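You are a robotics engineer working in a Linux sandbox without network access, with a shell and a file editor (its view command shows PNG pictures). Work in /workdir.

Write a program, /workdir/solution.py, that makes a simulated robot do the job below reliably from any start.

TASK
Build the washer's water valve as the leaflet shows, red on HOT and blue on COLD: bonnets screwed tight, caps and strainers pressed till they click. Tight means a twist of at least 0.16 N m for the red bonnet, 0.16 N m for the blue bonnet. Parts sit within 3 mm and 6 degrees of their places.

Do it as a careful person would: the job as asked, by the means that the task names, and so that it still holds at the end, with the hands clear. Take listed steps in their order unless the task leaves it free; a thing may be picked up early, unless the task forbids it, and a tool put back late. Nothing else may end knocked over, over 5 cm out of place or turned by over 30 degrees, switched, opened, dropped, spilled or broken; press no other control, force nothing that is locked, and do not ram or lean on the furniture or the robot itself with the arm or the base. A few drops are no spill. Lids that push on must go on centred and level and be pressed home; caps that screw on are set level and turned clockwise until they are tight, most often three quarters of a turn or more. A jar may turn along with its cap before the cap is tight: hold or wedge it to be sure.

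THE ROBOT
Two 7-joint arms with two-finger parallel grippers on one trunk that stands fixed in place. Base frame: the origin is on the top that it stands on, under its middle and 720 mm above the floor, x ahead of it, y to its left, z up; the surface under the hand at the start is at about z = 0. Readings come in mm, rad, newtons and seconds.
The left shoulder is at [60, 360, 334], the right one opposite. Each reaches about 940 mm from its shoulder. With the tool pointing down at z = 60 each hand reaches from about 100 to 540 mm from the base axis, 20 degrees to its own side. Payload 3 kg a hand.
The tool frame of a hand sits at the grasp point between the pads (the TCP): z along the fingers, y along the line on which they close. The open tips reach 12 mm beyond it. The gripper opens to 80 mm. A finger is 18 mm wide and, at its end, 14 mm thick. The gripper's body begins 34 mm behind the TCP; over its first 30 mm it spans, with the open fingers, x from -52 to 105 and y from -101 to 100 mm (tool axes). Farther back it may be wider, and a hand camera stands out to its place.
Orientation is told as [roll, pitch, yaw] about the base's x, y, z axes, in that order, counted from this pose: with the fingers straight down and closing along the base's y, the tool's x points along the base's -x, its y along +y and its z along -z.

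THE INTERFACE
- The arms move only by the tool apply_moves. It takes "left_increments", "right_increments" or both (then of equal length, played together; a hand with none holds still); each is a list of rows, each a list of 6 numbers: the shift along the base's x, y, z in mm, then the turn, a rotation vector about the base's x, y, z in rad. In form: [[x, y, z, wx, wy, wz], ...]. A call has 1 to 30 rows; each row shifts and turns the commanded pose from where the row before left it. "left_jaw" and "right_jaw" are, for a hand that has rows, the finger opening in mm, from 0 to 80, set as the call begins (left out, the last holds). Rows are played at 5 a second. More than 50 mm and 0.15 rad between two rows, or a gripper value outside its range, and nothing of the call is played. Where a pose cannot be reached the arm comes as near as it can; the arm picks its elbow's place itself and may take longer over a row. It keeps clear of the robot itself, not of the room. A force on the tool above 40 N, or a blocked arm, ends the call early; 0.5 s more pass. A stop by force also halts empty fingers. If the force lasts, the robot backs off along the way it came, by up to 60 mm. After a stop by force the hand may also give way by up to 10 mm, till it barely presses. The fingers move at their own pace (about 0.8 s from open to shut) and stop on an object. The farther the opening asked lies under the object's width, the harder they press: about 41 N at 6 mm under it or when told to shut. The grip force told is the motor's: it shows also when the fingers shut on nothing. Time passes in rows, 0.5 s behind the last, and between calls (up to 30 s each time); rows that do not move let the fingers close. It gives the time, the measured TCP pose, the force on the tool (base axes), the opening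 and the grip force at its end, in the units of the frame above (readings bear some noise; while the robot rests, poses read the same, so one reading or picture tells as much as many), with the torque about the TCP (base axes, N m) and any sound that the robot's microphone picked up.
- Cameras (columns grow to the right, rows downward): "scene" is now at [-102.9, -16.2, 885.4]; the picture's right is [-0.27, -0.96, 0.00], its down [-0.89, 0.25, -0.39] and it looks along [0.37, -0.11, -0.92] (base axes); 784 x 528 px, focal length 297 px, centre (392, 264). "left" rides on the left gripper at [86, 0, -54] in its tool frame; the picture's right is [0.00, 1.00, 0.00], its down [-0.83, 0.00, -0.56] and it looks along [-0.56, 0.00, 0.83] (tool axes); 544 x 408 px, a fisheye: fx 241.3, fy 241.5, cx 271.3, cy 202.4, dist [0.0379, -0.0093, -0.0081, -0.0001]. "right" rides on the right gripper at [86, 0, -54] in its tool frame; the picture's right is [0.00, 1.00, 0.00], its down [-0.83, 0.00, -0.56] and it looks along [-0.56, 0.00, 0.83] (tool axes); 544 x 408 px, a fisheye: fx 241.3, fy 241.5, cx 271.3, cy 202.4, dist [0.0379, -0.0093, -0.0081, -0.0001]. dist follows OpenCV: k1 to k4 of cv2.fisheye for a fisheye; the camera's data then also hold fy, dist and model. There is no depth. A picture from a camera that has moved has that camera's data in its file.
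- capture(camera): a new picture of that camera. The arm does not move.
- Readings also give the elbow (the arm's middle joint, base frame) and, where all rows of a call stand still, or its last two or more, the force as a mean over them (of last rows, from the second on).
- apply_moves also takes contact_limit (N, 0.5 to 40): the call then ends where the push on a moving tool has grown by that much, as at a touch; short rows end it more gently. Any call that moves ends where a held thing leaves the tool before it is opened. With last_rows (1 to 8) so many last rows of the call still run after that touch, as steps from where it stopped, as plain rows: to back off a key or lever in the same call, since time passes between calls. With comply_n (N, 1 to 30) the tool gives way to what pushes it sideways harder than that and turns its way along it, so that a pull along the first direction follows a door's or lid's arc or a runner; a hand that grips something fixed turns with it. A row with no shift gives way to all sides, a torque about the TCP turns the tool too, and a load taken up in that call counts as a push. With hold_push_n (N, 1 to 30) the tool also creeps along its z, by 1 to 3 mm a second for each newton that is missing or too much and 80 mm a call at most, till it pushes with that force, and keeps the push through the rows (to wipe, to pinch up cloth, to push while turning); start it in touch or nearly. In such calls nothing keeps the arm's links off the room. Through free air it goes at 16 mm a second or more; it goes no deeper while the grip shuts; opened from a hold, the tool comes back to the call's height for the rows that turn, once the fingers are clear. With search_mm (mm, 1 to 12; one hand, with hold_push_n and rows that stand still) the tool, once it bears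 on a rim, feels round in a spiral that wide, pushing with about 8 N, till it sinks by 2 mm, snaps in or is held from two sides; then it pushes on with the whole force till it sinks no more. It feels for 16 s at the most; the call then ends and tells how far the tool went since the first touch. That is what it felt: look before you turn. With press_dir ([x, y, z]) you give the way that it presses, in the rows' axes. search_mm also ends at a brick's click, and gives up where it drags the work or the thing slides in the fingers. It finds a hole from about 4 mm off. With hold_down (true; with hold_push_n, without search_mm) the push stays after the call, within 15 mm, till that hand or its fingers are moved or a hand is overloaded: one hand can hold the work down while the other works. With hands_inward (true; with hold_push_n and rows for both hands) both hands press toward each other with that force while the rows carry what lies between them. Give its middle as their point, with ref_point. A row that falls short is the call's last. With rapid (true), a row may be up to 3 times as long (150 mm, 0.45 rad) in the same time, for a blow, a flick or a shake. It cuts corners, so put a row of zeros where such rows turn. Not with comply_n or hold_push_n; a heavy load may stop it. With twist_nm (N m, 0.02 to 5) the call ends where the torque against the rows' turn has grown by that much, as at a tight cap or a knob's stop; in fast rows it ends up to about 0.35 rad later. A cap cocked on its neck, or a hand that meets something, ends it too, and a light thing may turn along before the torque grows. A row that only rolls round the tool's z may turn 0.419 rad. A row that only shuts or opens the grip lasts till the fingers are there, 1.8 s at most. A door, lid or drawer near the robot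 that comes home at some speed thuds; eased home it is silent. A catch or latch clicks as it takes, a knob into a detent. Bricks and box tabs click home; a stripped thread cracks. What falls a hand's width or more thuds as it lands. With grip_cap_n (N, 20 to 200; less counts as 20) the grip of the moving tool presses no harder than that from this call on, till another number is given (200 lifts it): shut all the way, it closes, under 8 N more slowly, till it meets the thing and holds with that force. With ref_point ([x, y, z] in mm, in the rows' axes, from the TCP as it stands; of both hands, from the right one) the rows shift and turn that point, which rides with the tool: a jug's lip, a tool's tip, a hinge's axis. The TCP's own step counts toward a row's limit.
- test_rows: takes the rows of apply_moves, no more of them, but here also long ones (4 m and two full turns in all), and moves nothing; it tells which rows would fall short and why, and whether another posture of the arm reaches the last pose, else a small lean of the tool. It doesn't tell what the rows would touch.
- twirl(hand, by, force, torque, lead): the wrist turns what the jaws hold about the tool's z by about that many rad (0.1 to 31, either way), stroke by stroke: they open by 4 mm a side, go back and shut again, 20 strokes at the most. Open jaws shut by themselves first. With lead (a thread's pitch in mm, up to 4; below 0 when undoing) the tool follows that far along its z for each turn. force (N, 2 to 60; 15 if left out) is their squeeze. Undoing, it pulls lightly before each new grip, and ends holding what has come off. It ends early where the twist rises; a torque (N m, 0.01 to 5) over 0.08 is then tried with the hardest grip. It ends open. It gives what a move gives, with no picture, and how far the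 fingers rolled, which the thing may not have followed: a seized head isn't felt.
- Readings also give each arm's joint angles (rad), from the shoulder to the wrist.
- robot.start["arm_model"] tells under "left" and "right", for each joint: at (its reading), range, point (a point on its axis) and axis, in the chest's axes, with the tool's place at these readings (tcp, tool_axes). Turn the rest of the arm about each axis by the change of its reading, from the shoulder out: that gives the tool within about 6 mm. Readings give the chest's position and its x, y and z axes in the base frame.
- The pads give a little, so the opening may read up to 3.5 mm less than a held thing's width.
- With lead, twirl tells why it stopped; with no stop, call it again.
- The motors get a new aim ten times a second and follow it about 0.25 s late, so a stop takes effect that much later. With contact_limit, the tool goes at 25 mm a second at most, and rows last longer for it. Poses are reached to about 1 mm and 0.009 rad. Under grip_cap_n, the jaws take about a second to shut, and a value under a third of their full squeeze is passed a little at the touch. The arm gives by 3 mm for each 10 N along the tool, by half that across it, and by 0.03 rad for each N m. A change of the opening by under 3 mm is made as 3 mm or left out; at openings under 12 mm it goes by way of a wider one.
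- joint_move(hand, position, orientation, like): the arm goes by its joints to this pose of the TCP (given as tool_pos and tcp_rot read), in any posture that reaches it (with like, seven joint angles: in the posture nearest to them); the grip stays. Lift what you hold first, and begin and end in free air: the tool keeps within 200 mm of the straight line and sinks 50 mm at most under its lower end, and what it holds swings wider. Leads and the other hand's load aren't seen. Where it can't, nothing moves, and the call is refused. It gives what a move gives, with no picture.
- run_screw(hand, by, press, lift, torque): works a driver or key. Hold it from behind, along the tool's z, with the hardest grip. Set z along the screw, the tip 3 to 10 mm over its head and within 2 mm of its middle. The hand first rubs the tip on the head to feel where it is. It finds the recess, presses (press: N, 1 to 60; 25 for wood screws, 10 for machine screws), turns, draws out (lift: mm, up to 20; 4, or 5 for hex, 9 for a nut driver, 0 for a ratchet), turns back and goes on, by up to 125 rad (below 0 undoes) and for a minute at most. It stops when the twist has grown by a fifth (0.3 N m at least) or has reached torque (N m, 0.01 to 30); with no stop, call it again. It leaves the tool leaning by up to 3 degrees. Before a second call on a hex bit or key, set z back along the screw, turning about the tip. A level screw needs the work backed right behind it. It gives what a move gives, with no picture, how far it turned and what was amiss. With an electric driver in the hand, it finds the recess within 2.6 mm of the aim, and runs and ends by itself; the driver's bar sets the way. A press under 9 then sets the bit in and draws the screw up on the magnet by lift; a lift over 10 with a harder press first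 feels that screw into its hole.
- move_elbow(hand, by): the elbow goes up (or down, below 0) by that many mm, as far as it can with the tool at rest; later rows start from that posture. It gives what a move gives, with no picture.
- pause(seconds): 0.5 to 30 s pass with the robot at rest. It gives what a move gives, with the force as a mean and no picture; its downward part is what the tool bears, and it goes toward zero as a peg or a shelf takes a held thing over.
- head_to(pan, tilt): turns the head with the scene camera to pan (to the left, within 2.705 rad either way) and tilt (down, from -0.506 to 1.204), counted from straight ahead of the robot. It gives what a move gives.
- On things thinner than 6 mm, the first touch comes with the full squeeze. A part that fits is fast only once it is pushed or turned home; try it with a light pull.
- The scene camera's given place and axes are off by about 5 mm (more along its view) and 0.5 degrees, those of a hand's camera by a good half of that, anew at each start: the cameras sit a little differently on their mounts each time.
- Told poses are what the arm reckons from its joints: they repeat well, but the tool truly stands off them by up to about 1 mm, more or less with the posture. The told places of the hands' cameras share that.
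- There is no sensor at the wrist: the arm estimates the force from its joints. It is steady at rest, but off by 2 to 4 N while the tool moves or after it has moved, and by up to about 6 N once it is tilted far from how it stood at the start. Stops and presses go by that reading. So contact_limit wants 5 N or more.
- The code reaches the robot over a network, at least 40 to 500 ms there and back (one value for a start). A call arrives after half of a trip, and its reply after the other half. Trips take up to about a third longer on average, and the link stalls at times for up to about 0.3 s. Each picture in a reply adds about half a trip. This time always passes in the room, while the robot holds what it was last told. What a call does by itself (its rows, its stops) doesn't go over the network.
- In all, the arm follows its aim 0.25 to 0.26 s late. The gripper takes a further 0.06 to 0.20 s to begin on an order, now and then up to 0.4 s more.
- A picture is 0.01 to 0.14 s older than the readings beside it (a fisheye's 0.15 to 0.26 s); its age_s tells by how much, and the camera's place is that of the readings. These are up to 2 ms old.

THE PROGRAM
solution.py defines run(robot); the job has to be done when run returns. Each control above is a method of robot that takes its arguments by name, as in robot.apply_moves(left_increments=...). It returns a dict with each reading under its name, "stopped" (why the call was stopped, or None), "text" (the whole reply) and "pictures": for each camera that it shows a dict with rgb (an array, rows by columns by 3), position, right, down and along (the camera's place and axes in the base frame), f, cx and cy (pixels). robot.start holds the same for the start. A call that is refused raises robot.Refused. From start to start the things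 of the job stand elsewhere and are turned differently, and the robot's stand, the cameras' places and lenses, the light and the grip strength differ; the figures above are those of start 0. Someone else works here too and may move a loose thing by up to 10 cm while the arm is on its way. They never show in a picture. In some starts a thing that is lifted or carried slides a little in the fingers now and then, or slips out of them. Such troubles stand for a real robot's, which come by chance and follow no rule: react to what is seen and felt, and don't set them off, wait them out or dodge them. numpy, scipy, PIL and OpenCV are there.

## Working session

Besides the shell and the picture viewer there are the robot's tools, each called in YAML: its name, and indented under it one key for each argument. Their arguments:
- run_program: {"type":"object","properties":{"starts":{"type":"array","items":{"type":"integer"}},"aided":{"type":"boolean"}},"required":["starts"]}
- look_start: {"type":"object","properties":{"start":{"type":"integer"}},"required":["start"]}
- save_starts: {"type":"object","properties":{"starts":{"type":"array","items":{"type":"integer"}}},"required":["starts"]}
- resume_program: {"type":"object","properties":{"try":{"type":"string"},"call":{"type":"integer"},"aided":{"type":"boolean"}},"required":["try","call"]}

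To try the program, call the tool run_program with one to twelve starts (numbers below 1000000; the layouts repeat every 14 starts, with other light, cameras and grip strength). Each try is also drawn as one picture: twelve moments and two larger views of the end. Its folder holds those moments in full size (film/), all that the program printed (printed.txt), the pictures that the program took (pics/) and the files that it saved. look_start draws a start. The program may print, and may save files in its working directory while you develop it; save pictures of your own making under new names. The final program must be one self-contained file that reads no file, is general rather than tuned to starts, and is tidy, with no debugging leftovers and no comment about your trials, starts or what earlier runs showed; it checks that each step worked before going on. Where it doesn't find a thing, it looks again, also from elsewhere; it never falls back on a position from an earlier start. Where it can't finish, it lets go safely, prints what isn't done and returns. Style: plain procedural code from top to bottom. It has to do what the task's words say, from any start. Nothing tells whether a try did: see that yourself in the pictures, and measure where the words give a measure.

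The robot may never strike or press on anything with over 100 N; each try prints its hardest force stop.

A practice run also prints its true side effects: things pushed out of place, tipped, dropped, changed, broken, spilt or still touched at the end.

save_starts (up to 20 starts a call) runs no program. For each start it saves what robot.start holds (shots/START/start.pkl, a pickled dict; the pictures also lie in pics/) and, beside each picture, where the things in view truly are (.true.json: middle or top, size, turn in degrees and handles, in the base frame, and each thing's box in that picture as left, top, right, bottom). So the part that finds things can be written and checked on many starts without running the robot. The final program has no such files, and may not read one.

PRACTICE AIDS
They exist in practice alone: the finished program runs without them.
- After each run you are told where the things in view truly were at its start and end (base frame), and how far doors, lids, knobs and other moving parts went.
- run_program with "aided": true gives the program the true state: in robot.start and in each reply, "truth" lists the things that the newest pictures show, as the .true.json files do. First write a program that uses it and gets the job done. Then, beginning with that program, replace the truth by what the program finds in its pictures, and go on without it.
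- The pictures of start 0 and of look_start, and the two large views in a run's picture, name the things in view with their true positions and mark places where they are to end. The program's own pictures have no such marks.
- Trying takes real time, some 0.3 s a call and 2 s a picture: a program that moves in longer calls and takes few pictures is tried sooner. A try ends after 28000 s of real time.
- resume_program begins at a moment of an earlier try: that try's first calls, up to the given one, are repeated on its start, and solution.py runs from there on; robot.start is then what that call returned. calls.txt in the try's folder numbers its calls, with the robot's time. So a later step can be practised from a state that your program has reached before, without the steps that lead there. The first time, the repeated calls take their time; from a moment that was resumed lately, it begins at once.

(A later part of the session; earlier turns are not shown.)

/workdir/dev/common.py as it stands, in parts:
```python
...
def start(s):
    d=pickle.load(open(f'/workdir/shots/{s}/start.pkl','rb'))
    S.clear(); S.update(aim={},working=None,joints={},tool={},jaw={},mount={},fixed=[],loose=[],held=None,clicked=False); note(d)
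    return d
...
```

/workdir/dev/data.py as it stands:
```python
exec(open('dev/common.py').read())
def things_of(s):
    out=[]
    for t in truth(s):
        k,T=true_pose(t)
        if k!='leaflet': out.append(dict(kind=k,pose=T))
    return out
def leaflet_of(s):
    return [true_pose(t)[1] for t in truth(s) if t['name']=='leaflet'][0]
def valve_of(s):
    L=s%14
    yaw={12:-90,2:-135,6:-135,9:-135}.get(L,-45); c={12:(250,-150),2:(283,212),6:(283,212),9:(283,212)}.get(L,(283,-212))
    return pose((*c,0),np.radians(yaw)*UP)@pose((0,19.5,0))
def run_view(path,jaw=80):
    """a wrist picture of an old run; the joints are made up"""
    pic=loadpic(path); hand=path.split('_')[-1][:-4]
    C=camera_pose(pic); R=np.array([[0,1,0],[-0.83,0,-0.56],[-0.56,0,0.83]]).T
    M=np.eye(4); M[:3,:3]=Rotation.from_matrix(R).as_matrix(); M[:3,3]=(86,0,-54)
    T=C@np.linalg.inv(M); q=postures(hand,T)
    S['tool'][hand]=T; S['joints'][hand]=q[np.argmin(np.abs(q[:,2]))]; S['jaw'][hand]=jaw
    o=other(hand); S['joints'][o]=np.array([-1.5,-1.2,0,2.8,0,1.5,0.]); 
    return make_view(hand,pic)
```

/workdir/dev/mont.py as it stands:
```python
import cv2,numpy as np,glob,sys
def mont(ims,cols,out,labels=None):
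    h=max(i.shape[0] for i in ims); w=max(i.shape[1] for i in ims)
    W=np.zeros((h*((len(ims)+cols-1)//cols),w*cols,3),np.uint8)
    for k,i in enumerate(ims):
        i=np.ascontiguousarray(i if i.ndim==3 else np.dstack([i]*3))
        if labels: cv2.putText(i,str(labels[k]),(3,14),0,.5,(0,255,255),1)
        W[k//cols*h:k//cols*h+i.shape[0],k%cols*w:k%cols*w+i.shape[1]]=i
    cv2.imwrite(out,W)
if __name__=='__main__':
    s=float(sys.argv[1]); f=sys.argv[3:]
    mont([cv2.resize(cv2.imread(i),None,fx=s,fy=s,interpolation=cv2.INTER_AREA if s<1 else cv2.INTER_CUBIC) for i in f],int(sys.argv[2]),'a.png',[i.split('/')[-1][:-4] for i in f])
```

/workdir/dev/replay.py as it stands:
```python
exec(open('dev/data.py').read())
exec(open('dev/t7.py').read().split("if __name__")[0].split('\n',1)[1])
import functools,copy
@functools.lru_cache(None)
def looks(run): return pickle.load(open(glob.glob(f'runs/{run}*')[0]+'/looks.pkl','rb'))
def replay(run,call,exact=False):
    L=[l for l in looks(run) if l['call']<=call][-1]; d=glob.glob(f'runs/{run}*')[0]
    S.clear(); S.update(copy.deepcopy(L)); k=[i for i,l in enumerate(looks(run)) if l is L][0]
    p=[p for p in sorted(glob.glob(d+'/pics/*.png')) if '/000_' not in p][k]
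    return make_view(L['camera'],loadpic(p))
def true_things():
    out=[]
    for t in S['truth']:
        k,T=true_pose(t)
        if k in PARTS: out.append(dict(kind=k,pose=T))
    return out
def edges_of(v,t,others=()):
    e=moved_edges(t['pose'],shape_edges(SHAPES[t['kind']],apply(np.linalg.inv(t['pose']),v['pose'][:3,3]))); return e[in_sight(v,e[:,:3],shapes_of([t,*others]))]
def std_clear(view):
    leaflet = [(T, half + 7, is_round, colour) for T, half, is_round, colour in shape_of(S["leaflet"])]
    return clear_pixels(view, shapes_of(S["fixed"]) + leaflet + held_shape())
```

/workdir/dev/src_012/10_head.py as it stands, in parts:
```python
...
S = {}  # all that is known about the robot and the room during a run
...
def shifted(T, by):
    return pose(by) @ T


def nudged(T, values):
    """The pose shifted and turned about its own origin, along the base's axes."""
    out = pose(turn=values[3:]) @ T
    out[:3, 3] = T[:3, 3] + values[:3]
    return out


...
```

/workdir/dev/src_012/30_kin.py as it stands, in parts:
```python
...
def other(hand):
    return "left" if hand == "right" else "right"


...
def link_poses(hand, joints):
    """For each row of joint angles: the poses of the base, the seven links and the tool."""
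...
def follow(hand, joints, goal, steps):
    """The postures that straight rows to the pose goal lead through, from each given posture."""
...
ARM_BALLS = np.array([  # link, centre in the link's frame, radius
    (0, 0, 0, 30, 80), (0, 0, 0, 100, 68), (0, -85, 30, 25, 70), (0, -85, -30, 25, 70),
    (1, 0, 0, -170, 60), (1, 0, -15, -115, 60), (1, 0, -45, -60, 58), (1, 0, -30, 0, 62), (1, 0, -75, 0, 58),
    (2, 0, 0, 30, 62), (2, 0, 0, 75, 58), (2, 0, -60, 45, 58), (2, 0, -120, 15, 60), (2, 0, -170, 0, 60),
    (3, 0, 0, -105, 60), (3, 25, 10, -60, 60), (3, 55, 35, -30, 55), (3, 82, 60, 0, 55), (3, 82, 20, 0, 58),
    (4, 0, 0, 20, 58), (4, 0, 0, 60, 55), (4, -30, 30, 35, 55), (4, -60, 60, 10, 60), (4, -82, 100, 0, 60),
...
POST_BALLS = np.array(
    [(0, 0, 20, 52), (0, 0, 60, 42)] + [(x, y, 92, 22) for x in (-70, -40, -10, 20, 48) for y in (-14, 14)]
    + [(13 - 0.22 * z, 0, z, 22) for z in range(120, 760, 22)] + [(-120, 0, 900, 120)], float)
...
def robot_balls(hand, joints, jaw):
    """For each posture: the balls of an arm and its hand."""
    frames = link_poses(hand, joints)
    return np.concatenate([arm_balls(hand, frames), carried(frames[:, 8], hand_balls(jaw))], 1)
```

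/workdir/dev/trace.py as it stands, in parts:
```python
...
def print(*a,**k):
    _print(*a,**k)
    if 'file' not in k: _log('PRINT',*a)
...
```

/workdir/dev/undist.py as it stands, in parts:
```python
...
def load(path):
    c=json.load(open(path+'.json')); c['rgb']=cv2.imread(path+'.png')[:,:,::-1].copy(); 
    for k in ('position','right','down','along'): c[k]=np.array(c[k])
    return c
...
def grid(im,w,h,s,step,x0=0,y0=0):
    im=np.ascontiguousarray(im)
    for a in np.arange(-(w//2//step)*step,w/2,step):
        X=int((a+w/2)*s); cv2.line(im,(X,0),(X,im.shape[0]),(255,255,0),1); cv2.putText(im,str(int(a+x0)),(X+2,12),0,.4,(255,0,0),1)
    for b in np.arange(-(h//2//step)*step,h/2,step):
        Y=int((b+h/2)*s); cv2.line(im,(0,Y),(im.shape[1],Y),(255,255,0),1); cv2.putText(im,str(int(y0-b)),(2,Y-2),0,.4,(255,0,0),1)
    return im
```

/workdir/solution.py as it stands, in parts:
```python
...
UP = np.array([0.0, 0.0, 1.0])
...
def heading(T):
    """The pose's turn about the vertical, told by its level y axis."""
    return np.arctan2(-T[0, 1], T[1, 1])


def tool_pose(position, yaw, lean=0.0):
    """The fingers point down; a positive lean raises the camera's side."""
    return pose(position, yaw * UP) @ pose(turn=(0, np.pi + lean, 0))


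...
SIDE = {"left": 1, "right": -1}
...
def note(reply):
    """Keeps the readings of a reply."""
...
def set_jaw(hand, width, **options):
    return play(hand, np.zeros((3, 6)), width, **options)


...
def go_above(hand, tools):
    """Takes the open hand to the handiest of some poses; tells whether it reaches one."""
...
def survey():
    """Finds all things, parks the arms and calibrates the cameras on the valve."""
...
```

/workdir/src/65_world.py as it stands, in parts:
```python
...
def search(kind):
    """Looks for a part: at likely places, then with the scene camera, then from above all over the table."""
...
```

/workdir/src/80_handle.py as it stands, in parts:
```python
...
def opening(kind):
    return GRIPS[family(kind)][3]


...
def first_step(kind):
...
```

View /workdir/runs/013_start199/film.png

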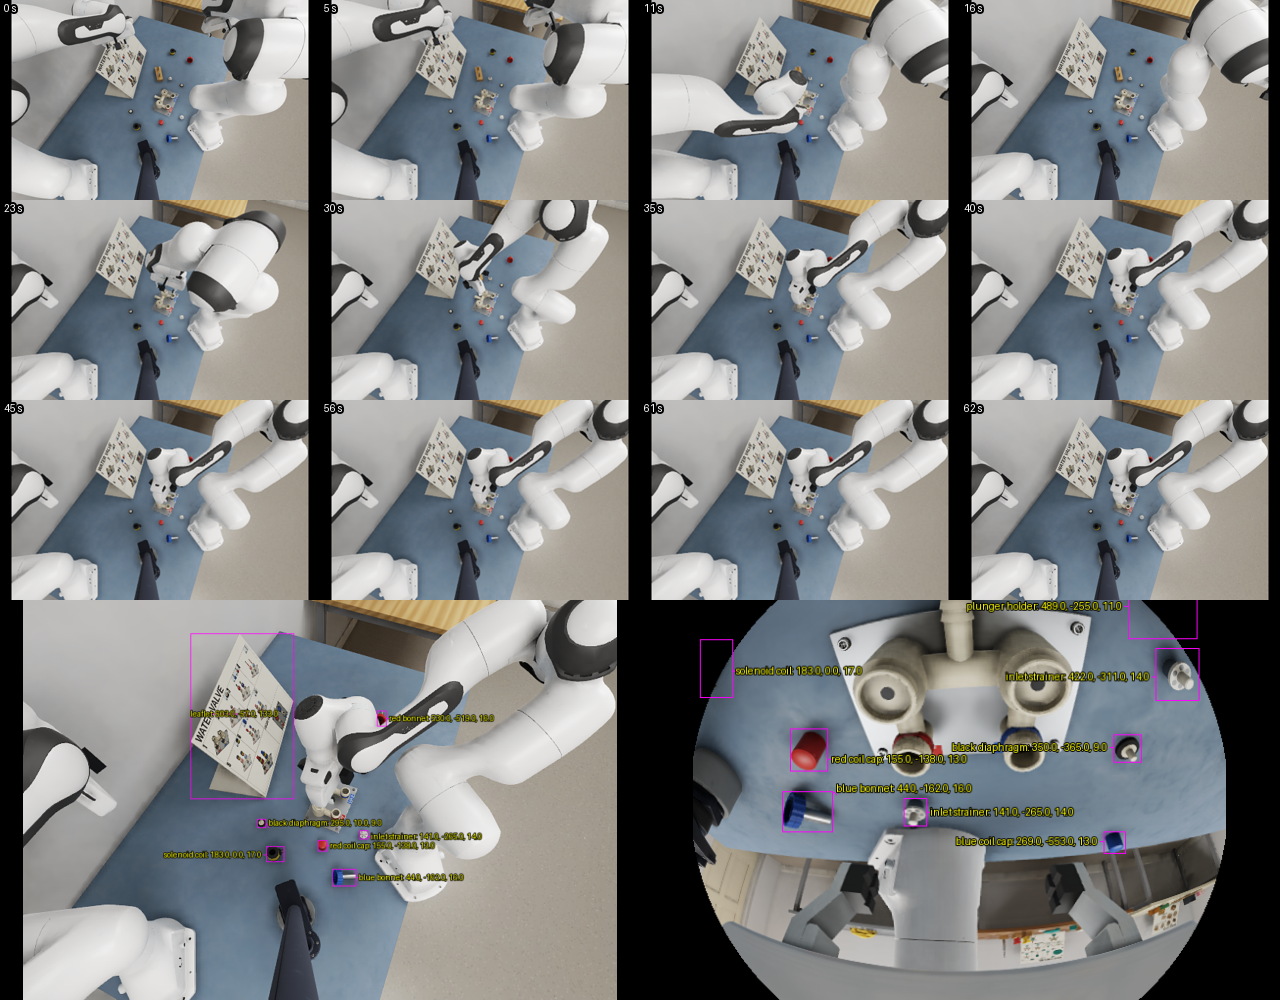

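```bash
cd /workdir && cat > dev/t18.py <<'E'
exec(open('dev/replay.py').read())
def gaps(h,q,jaw=80):
    B=robot_balls(h,q,jaw)[0]; O=robot_balls(other(h),S['joints'][other(h)],80)[0]; n=len(ARM_BALLS)
    out=[]
    for nm,a,b in (('other',B[9:],O),('post',B[9:],POST_BALLS),('own',B[31:],B[:14])):
        g=cdist(a[:,:3],b[:,:3])-a[:,3:]-b[:,3]; i,j=np.unravel_index(g.argmin(),g.shape); out.append(f'{nm} {g.min():.0f} ({i+len(B)-len(a)},{j})')
    return ' '.join(out)
if __name__=='__main__':
  for run in ('013_start198','013_start202','013_start205','013_start207','013_start196'):
    Ls=looks(run)
    sel=Ls[-3:] if '196' not in run else [l for l in Ls if 315<l['call']<335]
    for L in sel:
        S.clear(); S.update(copy.deepcopy(L)); h=S['working']; print(run,L['call'],h,S['tool'][h][:3,3],S['joints'][h],gaps(h,S['joints'][h]))
    kind={'198':'coil','202':'red bonnet'}.get(run[-3:])
    if kind:
        t,(h,tool,q,tilt)=first_step(kind); print('   goal',h,tool[:3,3],q,gaps(h,q),'| down',gaps(h,follow(h,q,tool,4)[0,-1],opening(kind)))
E
python3 dev/t18.py; python3 dev/mont.py 1 2 $(ls runs/013_start198/film/* | tail -2) $(ls runs/013_start202/film/* | tail -2); ls runs/013_start198/film/
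```

```text
013_start198 248 right [201.7 369.1 170.9] [ 0.63  0.96  0.91  1.52 -0.48  0.79 -0.81] other 8 (35,10) post 228 (10,21) own 413 (31,13)
013_start198 254 right [198.3 372.  167.5] [ 0.63  0.98  0.92  1.51 -0.48  0.8  -0.85] other 7 (35,10) post 229 (10,21) own 414 (31,13)
013_start198 260 right [196.8 373.4 165.3] [ 0.63  0.99  0.92  1.5  -0.49  0.8  -0.87] other 7 (35,10) post 229 (10,21) own 415 (31,13)
   goal right [199.54 385.76  34.72] [ 0.57  1.31  1.13  1.35 -0.82  0.92 -0.95] other 31 (29,10) post 227 (10,21) own 427 (31,13) | down other 30 (99,0) post 226 (27,11) own 432 (31,13)
013_start202 100 right [126.6 222.6  96.8] [ 1.08  0.47  0.35  2.18 -0.56  0.37  0.29] other 44 (92,4) post 61 (29,18) own 332 (31,12)
013_start202 104 right [126.6 222.6  96.8] [ 1.08  0.47  0.35  2.18 -0.56  0.37  0.29] other 44 (92,4) post 61 (29,18) own 332 (31,12)
013_start202 108 right [126.6 222.6  96.8] [ 1.08  0.47  0.35  2.18 -0.56  0.37  0.29] other 44 (92,4) post 61 (29,18) own 332 (31,12)
   goal right [ 73.88 229.9   16.35] [ 1.07  0.51  0.41  2.19 -0.75  0.31  0.73] other 29 (92,4) post 34 (29,18) own 332 (31,12) | down other 10 (54,2) post 34 (29,14) own 348 (31,13)
013_start205 306 right [201.1 282.1 109.8] [ 0.9   0.71  0.46  1.72 -0.07  0.84  1.32] other 23 (95,4) post 188 (17,29) own 391 (31,13)
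013_start205 312 right [201.3 281.8 109.3] [ 0.91  0.7   0.45  1.73 -0.07  0.84  1.33] other 23 (95,4) post 188 (17,29) own 391 (31,13)
013_start205 315 right [200.9 282.3 109.7] [ 0.9   0.73  0.47  1.68 -0.12  0.92  1.16] other 30 (34,10) post 189 (17,29) own 396 (31,13)
013_start207 311 left [  88.8 -241.3  110. ] [ 1.32  0.44  0.19  2.2   0.02  0.27 -0.36] other 22 (92,4) post 48 (27,23) own 328 (31,12)
013_start207 317 left [  88.6 -241.   109.2] [ 1.32  0.45  0.19  2.2   0.01  0.27 -0.36] other 23 (92,4) post 48 (27,23) own 328 (31,12)
013_start207 320 left [  88.6 -241.   109.2] [ 1.29  0.45  0.22  2.2  -0.03  0.27 -0.33] other 23 (92,4) post 47 (28,21) own 328 (31,12)
013_start196 319 left [ -50.3 -154.9   99.7] [-0.19 -1.23  1.75  2.08  1.39  1.5   0.14] other 53 (33,8) post 40 (25,25) own 313 (31,10)
013_start196 332 left [ 268.3 -171.   156. ] [-1.08 -0.67  2.12  1.96  0.83  1.17  0.36] other 65 (29,11) post 47 (17,30) own 354 (31,11)
00_0s.png
01_19s.png
02_38s.png
03_98s.png
04_125s.png
05_150s.png
06_187s.png
07_226s.png
08_343s.png
09_430s.png
10_552s.png
11_664s.png
```

View /workdir/a.png

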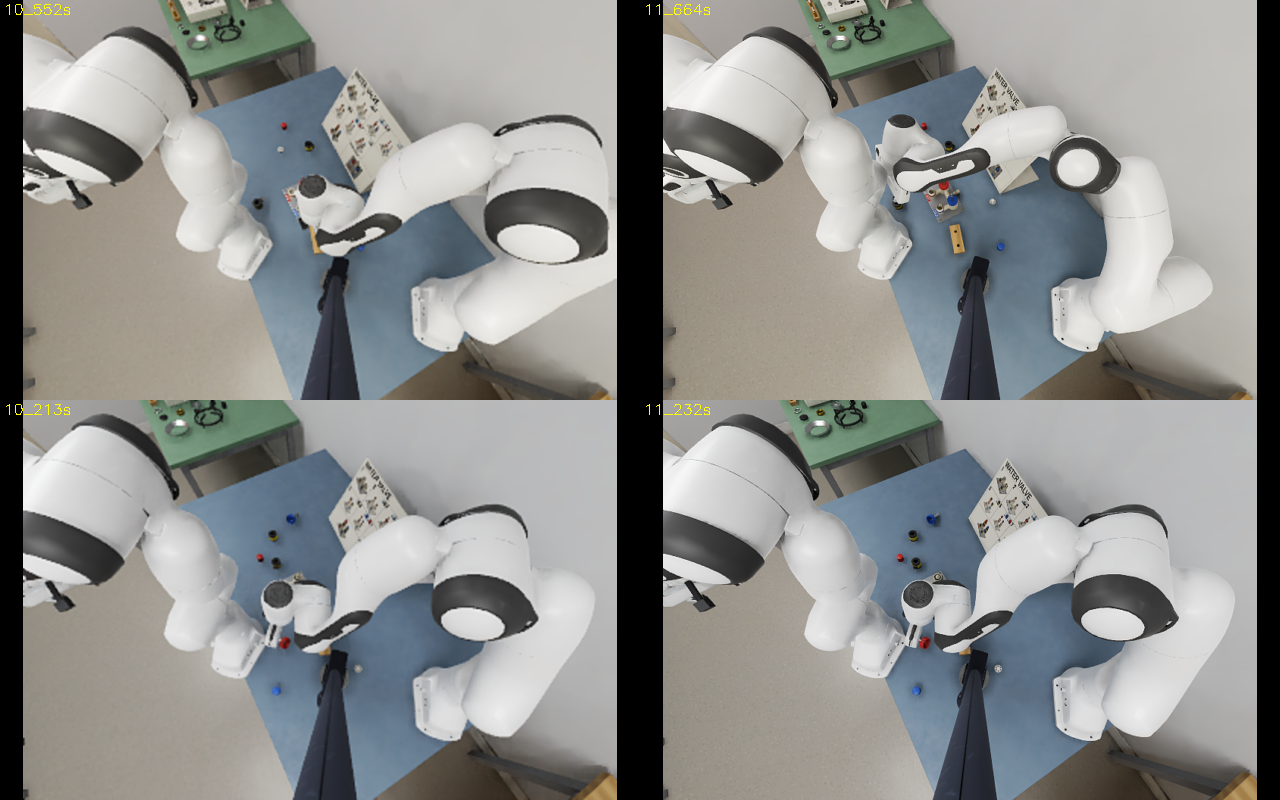

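```bash
cd /workdir && cat > dev/e6.py <<'E'

import time
np.set_printoptions(precision=2,suppress=True,linewidth=200)
class Stop(Exception): pass
def calibrate_hand(hand): raise Stop
def run(robot):
    S.update(robot=robot, joints={}, tool={}, aim={}, jaw={}, mount={}, fixed=[], loose=[], held=None, working=None, clicked=False, ceiling=0.0)
    note(robot.start)
    try: survey()
    except Stop: pass
    h='right'
    go_above(h,[tool_pose((260,120,150),0)])
    print(S['tool'][h][:3,3],S['joints'])
    for goal,yaw in (((60,360,40),0),((60,360,40),1.5),((0,0,40),0),((76,229,16),0)):
        rows=[[0,0,0,0,0,yaw],[0,0,goal[2]-150,0,0,0]]+[[(goal[0]-260)/20,(goal[1]-120)/20,0,0,0,0]]*20
        t0=time.time(); r=robot.test_rows(right_increments=rows)
        print(time.time()-t0,{k:v for k,v in r.items() if k!='text'}); print(r['text'][:1500])
    print(robot.start['arm_model'].keys(), [k for k in robot.start])
E
cat src/*.py dev/e6.py > solution.py
```

```text
(no output)
```

run_program:
  starts: [202]
  aided: true

```text
start 202: the program ran to its end; ended at 33 s after 16 calls; force stops 0; side effects: none; picture: runs/014_start202/film.png
truly, at the start (base frame, mm): black diaphragm middle [451.0, 266.0, 9.0], turned -8.0 degrees; steel plunger middle [146.0, 74.0, 32.0], turned -162.0 degrees; solenoid coil middle [516.0, 402.0, 17.0], turned -87.0 degrees; black diaphragm middle [395.0, 98.0, 9.0], turned 113.0 degrees; solenoid coil middle [374.0, 340.0, 17.0], turned 98.0 degrees; red bonnet middle [73.0, 218.0, 16.0], turned 76.0 degrees; red coil cap middle [390.0, 418.0, 13.0], turned 3.0 degrees; inlet strainer middle [218.0, 262.0, 14.0], turned 173.0 degrees; blue bonnet middle [634.0, 345.0, 16.0], turned -19.0 degrees;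 blue coil cap middle [-93.0, 175.0, 13.0], turned 71.0 degrees; inlet strainer middle [50.0, -75.0, 14.0], turned -106.0 degrees; leaflet middle [568.0, -8.0, 133.0], turned -144.0 degrees
truly, at the end (base frame, mm): black diaphragm middle [451.0, 266.0, 9.0], turned -8.0 degrees; steel plunger middle [146.0, 74.0, 32.0], turned -162.0 degrees; solenoid coil middle [516.0, 402.0, 17.0], turned -87.0 degrees; black diaphragm middle [395.0, 98.0, 9.0], turned 113.0 degrees; steel plunger middle [93.0, 58.0, 32.0], turned -162.0 degrees; solenoid coil middle [374.0, 340.0, 17.0], turned 98.0 degrees; red bonnet middle [73.0, 218.0, 16.0], turned 76.0 degrees; red coil cap middle [390.0, 418.0, 13.0], turned 3.0 degrees; inlet strainer middle [218.0, 262.0, 14.0], turned 173.0 degrees; blue bonnet middle [634.0, 345.0, 16.0], turned -19.0 degrees; blue coil cap middle [-93.0, 175.0, 13.0], turned 71.0 degrees; inlet strainer middle [50.0, -75.0, 14.0], turned -106.0 degrees; plunger holder middle [119.0, 66.0, 11.0], turned -162.0 degrees; leaflet middle [568.0, -8.0, 133.0], turned -144.0 degrees
ear posture reaches the last pose from here)", 'truth': [{'name': 'black diaphragm', 'centre': [451.0, 266.0, 9.0], 'size': [26.0, 26.0, 18.0], 'yaw': -8.0, 'tilt': 0, 'foot_top_z': [0.0, 18.0]}, {'name': 'steel plunger', 'centre': [146.0, 74.0, 32.0], 'size': [10.0, 10.0, 52.0], 'yaw': -162.0, 'tilt': 0, 'foot_top_z': [6.0, 58.0]}, {'name': 'solenoid coil', 'centre': [516.0, 402.0, 17.0], 'size': [36.0, 49.0, 34.0], 'yaw': -87.0, 'tilt': 0, 'foot_top_z': [0.0, 34.0]}, {'name': 'black diaphragm', 'centre': [395.0, 98.0, 9.0], 'size': [26.0, 26.0, 18.0], 'yaw': 113.0, 'tilt': 0, 'foot_top_z': [0.0, 18.0]}, {'name': 'solenoid coil', 'centre': [374.0, 340.0, 17.0], 'size': [36.0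, 49.0, 34.0], 'yaw': 98.0, 'tilt': 0, 'foot_top_z': [0.0, 34.0]}, {'name': 'red bonnet', 'centre': [73.0, 218.0, 16.0], 'size': [43.0, 43.0, 60.0], 'yaw': 76.0, 'tilt': 107, 'foot_top_z': [-13.0, 46.0]}, {'name': 'red coil cap', 'centre': [390.0, 418.0, 13.0], 'size': [26.0, 26.0, 26.0], 'yaw': 3.0, 'tilt': 0, 'foot_top_z': [0.0, 26.0]}, {'name': 'inlet strainer', 'centre': [218.0, 262.0, 14.0], 'size': [25.0, 25.0, 28.0], 'yaw': 173.0, 'tilt': 0, 'foot_top_z': [0.0, 28.0]}, {'name': 'blue bonnet', 'centre': [634.0, 345.0, 16.0], 'size': [43.0, 43.0, 60.0], 'yaw': -19.0, 'tilt': 107, 'foot_top_z': [-13.0, 46.0]}, {'name': 'blue coil cap', 'centre': [-93.0, 175.0, 13.0], 'size': [26.0, 26.0, 26.0], 'yaw': 71.0, 'tilt': 0, 'foot_top_z': [0.0, 26.0]}, {'name': 'inlet strainer', 'centre': [50.0, -75.0, 14.0], 'size': [25.0, 25.0, 28.0], 'yaw': -106.0, 'tilt': 0, 'foot_top_z': [0.0, 28.0]}, {'name': 'plunger holder', 'centre': [119.0, 66.0, 11.0], 'size': [110.0, 40.0, 22.0], 'yaw': -162.0, 'tilt': 0, 'foot_top_z': [0.0, 22.0]}, {'name': 'leaflet', 'centre': [568.0, -8.0, 133.0], 'size': [420.0, 193.0, 265.0], 'yaw': -144.0, 'tilt': 0, 'foot_top_z': [0.0, 265.0]}], 'pictures': {}}
right hand would fall short: row 15, 16, 17, 18, 19, 20, 21, 22 (row 15: the arm would meet the robot's body; short by 12.0 mm and 0.0 rad; no clear posture reaches the last pose from here)
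dict_keys(['left', 'right']) ['stopped', 'text', 'clock', 'left_tool_pos', 'left_tcp_rot', 'left_ft_force', 'left_torque', 'left_grip_width', 'left_finger_force', 'left_joint angles', 'left_elbow', 'right_tool_pos', 'right_tcp_rot', 'right_ft_force', 'right_torque', 'right_grip_width', 'right_finger_force', 'right_joint angles', 'right_elbow', 'chest position', 'chest axes', 'head pan, tilt', 'truth', 'pictures', 'arm_model']
```

```bash
cd /workdir && sed "s/'truth'.*//" runs/014_start202/printed.txt | cut -c1-420
```

```text
[259.9 119.9 150.3] {'left': array([-1.62, -0.3 , -0.06,  2.6 , -0.02,  0.84, -0.78]), 'right': array([ 0.99,  0.21,  0.18,  2.33, -0.07,  0.6 ,  1.23])}
1.974433422088623 {'stopped': None, 'right hand would fall short': "row 11, 12, 13, 14, 15, 16, 17, 18, 19, 20, 21, 22 (row 11: the arm would meet the robot's body; short by 6.0 mm and 0.0 rad; no clear posture reaches the last pose from here)", 
right hand would fall short: row 11, 12, 13, 14, 15, 16, 17, 18, 19, 20, 21, 22 (row 11: the arm would meet the robot's body; short by 6.0 mm and 0.0 rad; no clear posture reaches the last pose from here)
1.620887279510498 {'stopped': None, 'right hand would fall short': "row 12, 13, 14, 15, 16, 17, 18, 19, 20, 21, 22 (row 12: the arm would meet the robot's body; short by 10.0 mm and 0.0 rad; no clear posture reaches the last pose from here)", 
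right hand would fall short: row 12, 13, 14, 15, 16, 17, 18, 19, 20, 21, 22 (row 12: the arm would meet the robot's body; short by 10.0 mm and 0.0 rad; no clear posture reaches the last pose from here)
0.9558193683624268 {'stopped': None, 'right hand would fall short': "row 15, 16, 17, 18, 19, 20, 21, 22 (row 15: the arm would meet the robot's body; short by 9.0 mm and 0.0 rad; no clear posture reaches the last pose from here)", 
right hand would fall short: row 15, 16, 17, 18, 19, 20, 21, 22 (row 15: the arm would meet the robot's body; short by 9.0 mm and 0.0 rad; no clear posture reaches the last pose from here)
1.006174087524414 {'stopped': None, 'right hand would fall short': "row 15, 16, 17, 18, 19, 20, 21, 22 (row 15: the arm would meet the robot's body; short by 12.0 mm and 0.0 rad; no clear posture reaches the last pose from here)", 
right hand would fall short: row 15, 16, 17, 18, 19, 20, 21, 22 (row 15: the arm would meet the robot's body; short by 12.0 mm and 0.0 rad; no clear posture reaches the last pose from here)
dict_keys(['left', 'right']) ['stopped', 'text', 'clock', 'left_tool_pos', 'left_tcp_rot', 'left_ft_force', 'left_torque', 'left_grip_width', 'left_finger_force', 'left_joint angles', 'left_elbow', 'right_tool_pos', 'right_tcp_rot', 'right_ft_force', 'right_torque', 'right_grip_width', 'right_finger_force', 'right_joint angles', 'right_elbow', 'chest position', 'chest axes', 'head pan, tilt', 
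```

```bash
cd /workdir && cat > dev/e6.py <<'E'

import time,re,pickle
class Stop(Exception): pass
def calibrate_hand(hand): raise Stop
def run(robot):
    S.update(robot=robot, joints={}, tool={}, aim={}, jaw={}, mount={}, fixed=[], loose=[], held=None, working=None, clicked=False, ceiling=0.0)
    note(robot.start)
    try: survey()
    except Stop: pass
    rng=np.random.default_rng(int(1000*robot.start['pictures']['scene']['position'][2])); out=[]
    side=np.sign(S['middle'][1])
    for h,count in ((S['builder'],170),(other(S['builder']),110)):
      for jaw in (80,34):
        go_above(h,[tool_pose((300,side*(100 if h==S['builder'] else 150),220),y) for y in ((0,) if jaw==80 else (np.pi/2,-np.pi/2))]); set_jaw(h,jaw)
        T0=S['tool'][h].copy(); q0=S['joints'][h].copy()
        for k in range(count//2):
            c=np.array([(60,360*side),(0,0)][int(rng.random()<.35)],float)
            a=rng.uniform(-1.9,1.9) if c[1]==0 else -side*rng.uniform(-.7,2.0)
            d=np.array([np.cos(a),np.sin(a),0]); z=rng.choice([18,30,60,100,140])
            lean=rng.choice([0,0,0,.25,-.25,.45,-.45,.75]); j7=rng.uniform(-3.2,1.6)
            Q=tool_pose(np.r_[c,z]+d*290,0,lean)
            dy=-(j7-q0[6])*SIDE[h]*rng.choice([1,-1])
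            dy=np.clip(dy,-2.9,2.9); Q=tool_pose(Q[:3,3],heading(T0)+dy,lean)
            rows=[[0,0,0,0,0,dy],np.r_[Q[:3,3]+(220-z)*UP-T0[:3,3],0,0,0].tolist(),np.r_[0,0,z-220,lean*Q[:3,1]].tolist()]+[np.r_[-20*d,0,0,0].tolist()]*11
            rows=[[float(x) for x in r] for r in rows]
            try: r=robot.test_rows(**{h+'_increments':rows})
            except robot.Refused as e: print(e); continue
            out.append(dict(h=h,q0=q0,T0=T0,Q=Q,d=d,rows=rows,jaw=jaw,text=r['text'],o=S['joints'][other(h)].copy(),c=c))
        set_jaw(h,80)
    pickle.dump(out,open('guard.pkl','wb'))
E
cat src/*.py dev/e6.py > solution.py
```

```text
(no output)
```

run_program:
  starts: [202,198,196,207]
  aided: true

```text
start 202: the program ran to its end; ended at 141 s after 309 calls; force stops 0; side effects: none; picture: runs/015_start202/film.png
truly, at the start (base frame, mm): black diaphragm middle [451.0, 266.0, 9.0], turned -8.0 degrees; steel plunger middle [146.0, 74.0, 32.0], turned -162.0 degrees; solenoid coil middle [516.0, 402.0, 17.0], turned -87.0 degrees; black diaphragm middle [395.0, 98.0, 9.0], turned 113.0 degrees; solenoid coil middle [374.0, 340.0, 17.0], turned 98.0 degrees; red bonnet middle [73.0, 218.0, 16.0], turned 76.0 degrees; red coil cap middle [390.0, 418.0, 13.0], turned 3.0 degrees; inlet strainer middle [218.0, 262.0, 14.0], turned 173.0 degrees; blue bonnet middle [634.0, 345.0, 16.0], turned -19.0 degrees; blue coil cap middle [-93.0, 175.0, 13.0], turned 71.0 degrees; inlet strainer middle [50.0, -75.0, 14.0], turned -106.0 degrees; leaflet middle [568.0, -8.0, 133.0], turned -144.0 degrees
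truly, at the end (base frame, mm): black diaphragm middle [451.0, 266.0, 9.0], turned -8.0 degrees; steel plunger middle [146.0, 74.0, 32.0], turned -162.0 degrees; solenoid coil middle [516.0, 402.0, 17.0], turned -87.0 degrees; black diaphragm middle [395.0, 98.0, 9.0], turned 113.0 degrees; steel plunger middle [93.0, 58.0, 32.0], turned -162.0 degrees; solenoid coil middle [374.0, 340.0, 17.0], turned 98.0 degrees; red bonnet middle [73.0, 218.0, 16.0], turned 76.0 degrees; red coil cap middle [390.0, 418.0, 13.0], turned 3.0 degrees; inlet strainer middle [218.0, 262.0, 14.0], turned 173.0 degrees; blue bonnet middle [634.0, 345.0, 16.0], turned -19.0 degrees; blue coil cap middle [-93.0, 175.0, 13.0], turned 71.0 degrees; inlet strainer middle [50.0, -75.0, 14.0], turned -106.0 degrees; plunger holder middle [119.0, 66.0, 11.0], turned -162.0 degrees; leaflet middle [568.0, -8.0, 133.0], turned -144.0 degrees

start 198: the program ran to its end; ended at 122 s after 308 calls; force stops 0; side effects: none; picture: runs/015_start198/film.png
truly, at the start (base frame, mm): black diaphragm middle [334.0, 119.0, 9.0], turned -174.0 degrees; solenoid coil middle [543.0, 276.0, 17.0], turned -162.0 degrees; black diaphragm middle [58.0, -131.0, 9.0], turned -154.0 degrees; solenoid coil middle [205.0, 384.0, 17.0], turned -105.0 degrees; red bonnet middle [260.0, -11.0, 16.0], turned 98.0 degrees; red coil cap middle [623.0, 438.0, 13.0], turned -123.0 degrees; inlet strainer middle [485.0, 402.0, 14.0], turned -129.0 degrees; blue bonnet middle [373.0, 351.0, 16.0], turned 176.0 degrees; blue coil cap middle [155.0, -58.0, 13.0], turned 15.0 degrees; inlet strainer middle [328.0, 18.0, 14.0], turned -25.0 degrees; leaflet middle [600.0, 59.0, 133.0], turned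 -140.0 degrees
truly, at the end (base frame, mm): black diaphragm middle [334.0, 119.0, 9.0], turned -174.0 degrees; steel plunger middle [158.0, 123.0, 32.0], turned -151.0 degrees; solenoid coil middle [543.0, 276.0, 17.0], turned -162.0 degrees; black diaphragm middle [58.0, -131.0, 9.0], turned -154.0 degrees; steel plunger middle [109.0, 96.0, 32.0], turned -151.0 degrees; solenoid coil middle [205.0, 384.0, 17.0], turned -105.0 degrees; red bonnet middle [260.0, -11.0, 16.0], turned 98.0 degrees; red coil cap middle [623.0, 438.0, 13.0], turned -123.0 degrees; inlet strainer middle [485.0, 402.0, 14.0], turned -129.0 degrees; blue bonnet middle [373.0, 351.0, 16.0], turned 176.0 degrees; blue coil cap middle [155.0, -58.0, 13.0], turned 15.0 degrees; inlet strainer middle [328.0, 18.0, 14.0], turned -25.0 degrees; plunger holder middle [133.0, 109.0, 11.0], turned -151.0 degrees; leaflet middle [600.0, 59.0, 133.0], turned -140.0 degrees

start 196: the program ran to its end; ended at 85 s after 304 calls; force stops 0; side effects: none; picture: runs/015_start196/film.png
truly, at the start (base frame, mm): black diaphragm middle [291.0, 64.0, 9.0], turned 116.0 degrees; steel plunger middle [439.0, -285.0, 32.0], turned -71.0 degrees; solenoid coil middle [64.0, 111.0, 17.0], turned 143.0 degrees; black diaphragm middle [557.0, -402.0, 9.0], turned 101.0 degrees; steel plunger middle [457.0, -338.0, 32.0], turned -71.0 degrees; solenoid coil middle [500.0, -190.0, 17.0], turned 43.0 degrees; red bonnet middle [433.0, -474.0, 16.0], turned 176.0 degrees; red coil cap middle [-51.0, -156.0, 13.0], turned -168.0 degrees; inlet strainer middle [409.0, -188.0, 14.0], turned 11.0 degrees; blue bonnet middle [404.0, -53.0, 16.0], turned 71.0 degrees; blue coil cap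 middle [282.0, -372.0, 13.0], turned -149.0 degrees; inlet strainer middle [542.0, -455.0, 14.0], turned -135.0 degrees; leaflet middle [568.0, 10.0, 133.0], turned -49.0 degrees; plunger holder middle [448.0, -312.0, 11.0], turned -71.0 degrees
truly, at the end (base frame, mm): black diaphragm middle [291.0, 64.0, 9.0], turned 116.0 degrees; steel plunger middle [439.0, -285.0, 32.0], turned -71.0 degrees; solenoid coil middle [64.0, 111.0, 17.0], turned 143.0 degrees; black diaphragm middle [557.0, -402.0, 9.0], turned 101.0 degrees; steel plunger middle [457.0, -338.0, 32.0], turned -71.0 degrees; solenoid coil middle [500.0, -190.0, 17.0], turned 43.0 degrees; red bonnet middle [433.0, -474.0, 16.0], turned 176.0 degrees; red coil cap middle [-51.0, -156.0, 13.0], turned -168.0 degrees; inlet strainer middle [409.0, -188.0, 14.0], turned 11.0 degrees; blue bonnet middle [404.0, -53.0, 16.0], turned 71.0 degrees; blue coil cap middle [282.0, -372.0, 13.0], turned -149.0 degrees; inlet strainer middle [542.0, -455.0, 14.0], turned -135.0 degrees; plunger holder middle [448.0, -312.0, 11.0], turned -71.0 degrees; leaflet middle [568.0, 10.0, 133.0], turned -49.0 degrees

start 207: the program ran to its end; ended at 121 s after 308 calls; force stops 0; side effects: none; picture: runs/015_start207/film.png
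truly, at the start (base frame, mm): black diaphragm middle [258.0, 45.0, 9.0], turned -151.0 degrees; steel plunger middle [420.0, -151.0, 32.0], turned -67.0 degrees; solenoid coil middle [348.0, -353.0, 17.0], turned 20.0 degrees; black diaphragm middle [560.0, -262.0, 9.0], turned 152.0 degrees; steel plunger middle [443.0, -202.0, 32.0], turned -67.0 degrees; solenoid coil middle [88.0, -234.0, 17.0], turned 11.0 degrees; red bonnet middle [442.0, -508.0, 16.0], turned -100.0 degrees; red coil cap middle [363.0, -99.0, 13.0], turned 20.0 degrees; inlet strainer middle [106.0, 0.0, 14.0], turned -130.0 degrees; blue bonnet middle [27.0, 153.0, 16.0], turned -44.0 degrees; inlet strainer middle [440.0, -357.0, 14.0], turned -111.0 degrees; leaflet middle [553.0, 9.0, 133.0], turned -51.0 degrees; plunger holder middle [431.0, -177.0, 11.0], turned -67.0 degrees
truly, at the end (base frame, mm): black diaphragm middle [258.0, 45.0, 9.0], turned -151.0 degrees; steel plunger middle [420.0, -151.0, 32.0], turned -67.0 degrees; solenoid coil middle [348.0, -353.0, 17.0], turned 20.0 degrees; black diaphragm middle [560.0, -262.0, 9.0], turned 152.0 degrees; steel plunger middle [443.0, -202.0, 32.0], turned -67.0 degrees; solenoid coil middle [88.0, -234.0, 17.0], turned 11.0 degrees; red bonnet middle [442.0, -508.0, 16.0], turned -100.0 degrees; red coil cap middle [363.0, -99.0, 13.0], turned 20.0 degrees; inlet strainer middle [106.0, 0.0, 14.0], turned -130.0 degrees; blue bonnet middle [27.0, 153.0, 16.0], turned -44.0 degrees; blue coil cap middle [147.0, -437.0, 13.0], turned 136.0 degrees; inlet strainer middle [440.0, -357.0, 14.0], turned -111.0 degrees; plunger holder middle [431.0, -177.0, 11.0], turned -67.0 degrees; leaflet middle [553.0, 9.0, 133.0], turned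 -51.0 degrees
```

```bash
cd /workdir && cat > dev/guard.py <<'E'
exec(open('dev/common.py').read())
import re,collections
D=[]; why=collections.Counter()
for f in sorted(glob.glob('runs/015*/guard.pkl')):
    for s in pickle.load(open(f,'rb')):
        m=re.search(r'\(row (\d+): (.*?); short by ([\d.]+) mm and ([\d.]+) rad',s['text'])
        if not m: why[s['text'][:60]]+=1; continue
        row,reason,short,rad=int(m[1]),m[2],float(m[3]),float(m[4]); why[(reason,row>3)]+=1
        if row<=3 or 'meet' not in reason or short>21 or rad>0.02: continue
        h=s['h']; T=shifted(s['Q'],-s['d']*(20*(row-3)-short))
        q=s['q0']; A=s['T0']
        for r in s['rows'][:3]:
            A=nudged(A,np.array(r)); q=follow(h,q,A,12)[0,-1]
        q=follow(h,q,T,8)[0,-1]
        D.append(dict(s,T=T,q=q,reason=reason,miss=np.linalg.norm(link_poses(h,q)[0,8,:3,3]-T[:3,3])))
if __name__=='__main__':
    for k,v in why.most_common(): print(k,v)
    R=collections.defaultdict(list)
    for s in D:
        h=s['h']; B=robot_balls(h,s['q'],s['jaw'])[0]; O=robot_balls(other(h),s['o'],80)[0]; best=None
        for nm,a,b in (('other',B[9:],O),('post',B[9:],POST_BALLS),('own',B[24:],B[:14])):
            g=cdist(a[:,:3],b[:,:3])-a[:,3:]-b[:,3]; i,j=np.unravel_index(g.argmin(),g.shape); i+=len(B)-len(a)
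            part='arm%d'%ARM_BALLS[i,0] if i<40 else 'palm' if i<70 else 'body' if i<86 else 'box' if i<94 else 'cam' if i<99 else 'finger'
            obst=('L%d'%ARM_BALLS[min(j,39),0]) if nm!='post' else ('foot' if j<2 else 'bracket' if j<12 else 'pole')
            if best is None or g.min()<best[0]: best=(g.min(),nm,obst,part)
        R[best[1:]+(s['reason'][-12:],)].append(best[0])
    for k in sorted(R): print(k,len(R[k]),np.percentile(R[k],[0,20,50,80,100]).round())
E
python3 dev/guard.py
```

```text
("the arm would meet the robot's body", False) 310
("the arm would meet the robot's body", True) 262
('the arm would meet the other arm', False) 148
('joint 2, 4 at its end (1 is at the shoulder)', False) 92
('the arm would meet the other arm', True) 68
('joint 2, 7 at its end (1 is at the shoulder)', False) 67
('joint 4 at its end (1 is at the shoulder)', True) 55
('joint 7 at its end (1 is at the shoulder)', False) 34
('the arm is stretched', False) 28
every row is in reach 16
('joint 2, 4 at its end (1 is at the shoulder)', True) 15
('joint 4 at its end (1 is at the shoulder)', False) 13
('joint 4, 7 at its end (1 is at the shoulder)', True) 3
('joint 4, 7 at its end (1 is at the shoulder)', False) 3
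('joint 4, 6 at its end (1 is at the shoulder)', True) 2
('the arm is stretched', True) 1
('joint 1, 2 at its end (1 is at the shoulder)', False) 1
('joint 2, 4, 7 at its end (1 is at the shoulder)', False) 1
('joint 7 at its end (1 is at the shoulder)', True) 1
('other', 'L0', 'body', "robot's body") 1 [42. 42. 42. 42. 42.]
('other', 'L0', 'box', "robot's body") 12 [30. 34. 36. 38. 40.]
('other', 'L0', 'cam', "robot's body") 13 [18. 25. 30. 34. 38.]
('other', 'L0', 'finger', "robot's body") 6 [24. 30. 33. 37. 43.]
('other', 'L0', 'palm', "robot's body") 44 [10. 28. 31. 37. 45.]
('other', 'L1', 'arm5', 'he other arm') 1 [0. 0. 0. 0. 0.]
('other', 'L1', 'arm6', 'he other arm') 2 [ 9. 10. 12. 13. 14.]
('other', 'L1', 'arm6', "robot's body") 1 [24. 24. 24. 24. 24.]
('other', 'L1', 'body', "robot's body") 1 [42. 42. 42. 42. 42.]
('other', 'L1', 'box', "robot's body") 3 [24. 28. 35. 35. 35.]
('other', 'L1', 'cam', 'he other arm') 2 [-0.  2.  4.  7.  8.]
('other', 'L1', 'cam', "robot's body") 2 [35. 39. 45. 51. 55.]
('other', 'L1', 'palm', 'he other arm') 1 [11. 11. 11. 11. 11.]
('other', 'L1', 'palm', "robot's body") 2 [16. 18. 22. 25. 28.]
('other', 'L2', 'arm5', 'he other arm') 15 [-17.  -1.   5.   8.  18.]
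('other', 'L2', 'arm5', "robot's body") 5 [-10.  -9.   3.  11.  30.]
('other', 'L2', 'arm6', 'he other arm') 33 [-4.  7. 12. 17. 22.]
('other', 'L2', 'arm6', "robot's body") 9 [13. 20. 27. 31. 39.]
('other', 'L2', 'arm7', 'he other arm') 3 [ 9.  9. 10. 11. 11.]
('other', 'L2', 'cam', 'he other arm') 1 [25. 25. 25. 25. 25.]
('other', 'L2', 'cam', "robot's body") 1 [8. 8. 8. 8. 8.]
('own', 'L0', 'cam', "robot's body") 5 [29. 30. 31. 31. 32.]
('own', 'L0', 'palm', "robot's body") 10 [23. 26. 28. 29. 35.]
('own', 'L1', 'arm5', "robot's body") 9 [-43. -39. -29.   1.  10.]
('own', 'L1', 'arm6', "robot's body") 8 [-38. -19.  -3.   0.   9.]
('own', 'L1', 'cam', "robot's body") 3 [26. 29. 32. 35. 37.]
('own', 'L1', 'palm', "robot's body") 1 [14. 14. 14. 14. 14.]
('own', 'L2', 'arm5', "robot's body") 15 [-95. -21.  16.  45.  83.]
('own', 'L2', 'arm6', "robot's body") 20 [-25.  15.  28.  32.  35.]
('own', 'L2', 'cam', "robot's body") 1 [18. 18. 18. 18. 18.]
('post', 'bracket', 'body', "robot's body") 18 [-38. -36. -29. -19.  12.]
('post', 'bracket', 'box', "robot's body") 6 [-28. -24. -22. -19. -18.]
('post', 'bracket', 'cam', "robot's body") 9 [-30. -27. -20. -15.  34.]
('post', 'bracket', 'finger', "robot's body") 4 [-15. -14. -13.  -7.   2.]
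('post', 'bracket', 'palm', "robot's body") 12 [-24. -20. -15.  -7.  28.]
('post', 'foot', 'finger', "robot's body") 1 [5. 5. 5. 5. 5.]
('post', 'foot', 'palm', "robot's body") 1 [-13. -13. -13. -13. -13.]
('post', 'pole', 'arm3', "robot's body") 1 [31. 31. 31. 31. 31.]
('post', 'pole', 'arm5', 'he other arm') 3 [-58. -44. -23.  -3.  11.]
('post', 'pole', 'arm5', "robot's body") 24 [-67. -49. -35.   0.  29.]
('post', 'pole', 'arm6', "robot's body") 1 [2. 2. 2. 2. 2.]
('post', 'pole', 'cam', "robot's body") 4 [-11.  -6.  -2.  -0.   1.]
('post', 'pole', 'palm', "robot's body") 2 [5. 5. 6. 6. 6.]
```

```bash
cd /workdir && cat > dev/t19.py <<'E'
exec(open('dev/guard.py').read().split("if __name__")[0])
import matplotlib; matplotlib.use('Agg'); import matplotlib.pyplot as plt
fig,ax=plt.subplots(2,3,figsize=(16,10)); ax=ax.ravel()
for s in D:
    if s['c'][1]==0: continue
    B=robot_balls(s['h'],s['q'],s['jaw'])[0][33:]; B=B.copy(); B[:,:2]-=s['c']; B[:,1]*=np.sign(s['c'][1])
    for a,(z0,z1) in zip(ax,((0,45),(45,90),(90,140),(140,200),(200,260))):
        m=(B[:,2]>z0)&(B[:,2]<=z1)&(np.hypot(B[:,0],B[:,1])<230)
        for b in B[m]: a.add_patch(plt.Circle(b[:2],b[3],color='k',alpha=.12,lw=0))
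        a.set_title(f'{z0}-{z1}')
    r=np.hypot(B[:,0],B[:,1]); m=(r<230)&(B[:,0]>-20)
    for b,rr in zip(B[m],r[m]): ax[5].add_patch(plt.Circle((rr,b[2]),b[3],color='k',alpha=.1,lw=0))
for a in ax[:5]: a.set_xlim(-200,200); a.set_ylim(-200,200); a.set_aspect(1); a.grid()
ax[5].set_xlim(0,300); ax[5].set_ylim(0,400); ax[5].set_aspect(1); ax[5].grid()
plt.tight_layout(); plt.savefig('a.png',dpi=85)
E
python3 dev/t19.py
```

```text
Traceback (most recent call last):
  File "/workdir/dev/t19.py", line 2, in <module>
    import matplotlib; matplotlib.use('Agg'); import matplotlib.pyplot as plt
    ^^^^^^^^^^^^^^^^^
ModuleNotFoundError: No module named 'matplotlib'
```

View /workdir/a.png

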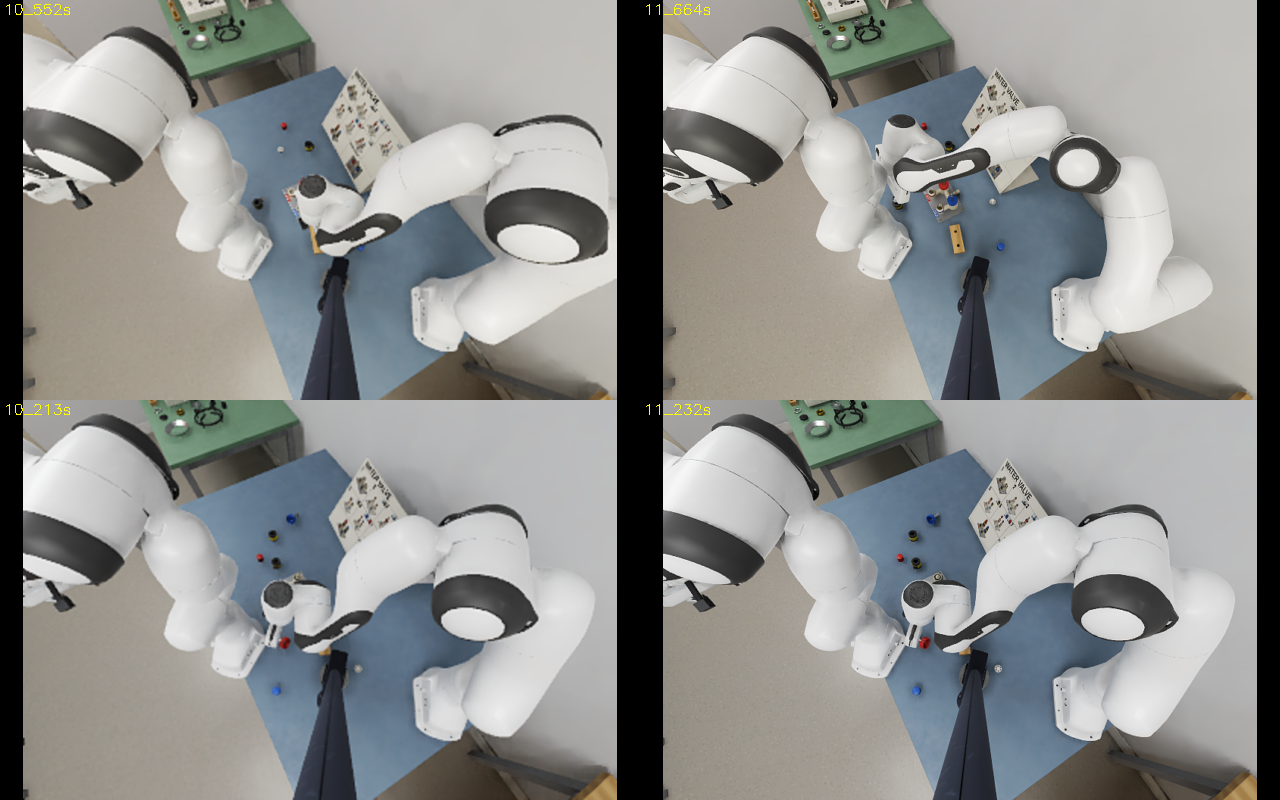

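```bash
cd /workdir && cat > dev/t19.py <<'E'
exec(open('dev/guard.py').read().split("if __name__")[0])
ims=[np.full((400,400,3),255,np.uint8) for _ in range(6)]; bands=((0,45),(45,90),(90,140),(140,200),(200,260))
for s in D:
    if s['c'][1]==0: continue
    B=robot_balls(s['h'],s['q'],s['jaw'])[0][35:]; B=B.copy(); B[:,:2]-=s['c']; B[:,1]*=np.sign(s['c'][1])
    for im,(z0,z1) in zip(ims,bands):
        for b in B[(B[:,2]>z0)&(B[:,2]<=z1)]: cv2.circle(im,(int(200+b[0]),int(200-b[1])),int(b[3]),(90,90,90),-1)
    for b in B[B[:,0]>-10]: cv2.circle(ims[5],(int(np.hypot(*b[:2])),int(400-b[2])),int(b[3]),(90,90,90),-1)
for im in ims:
    for k in range(0,400,50): im[k]=im[:,k]=(200,160,160)
for im in ims[:5]: cv2.circle(im,(200,200),100,(0,0,255),1)
mont(ims,3,'a.png',[str(b) for b in bands]+['r,z'])
E
python3 dev/t19.py
```

```text
(no output)
```

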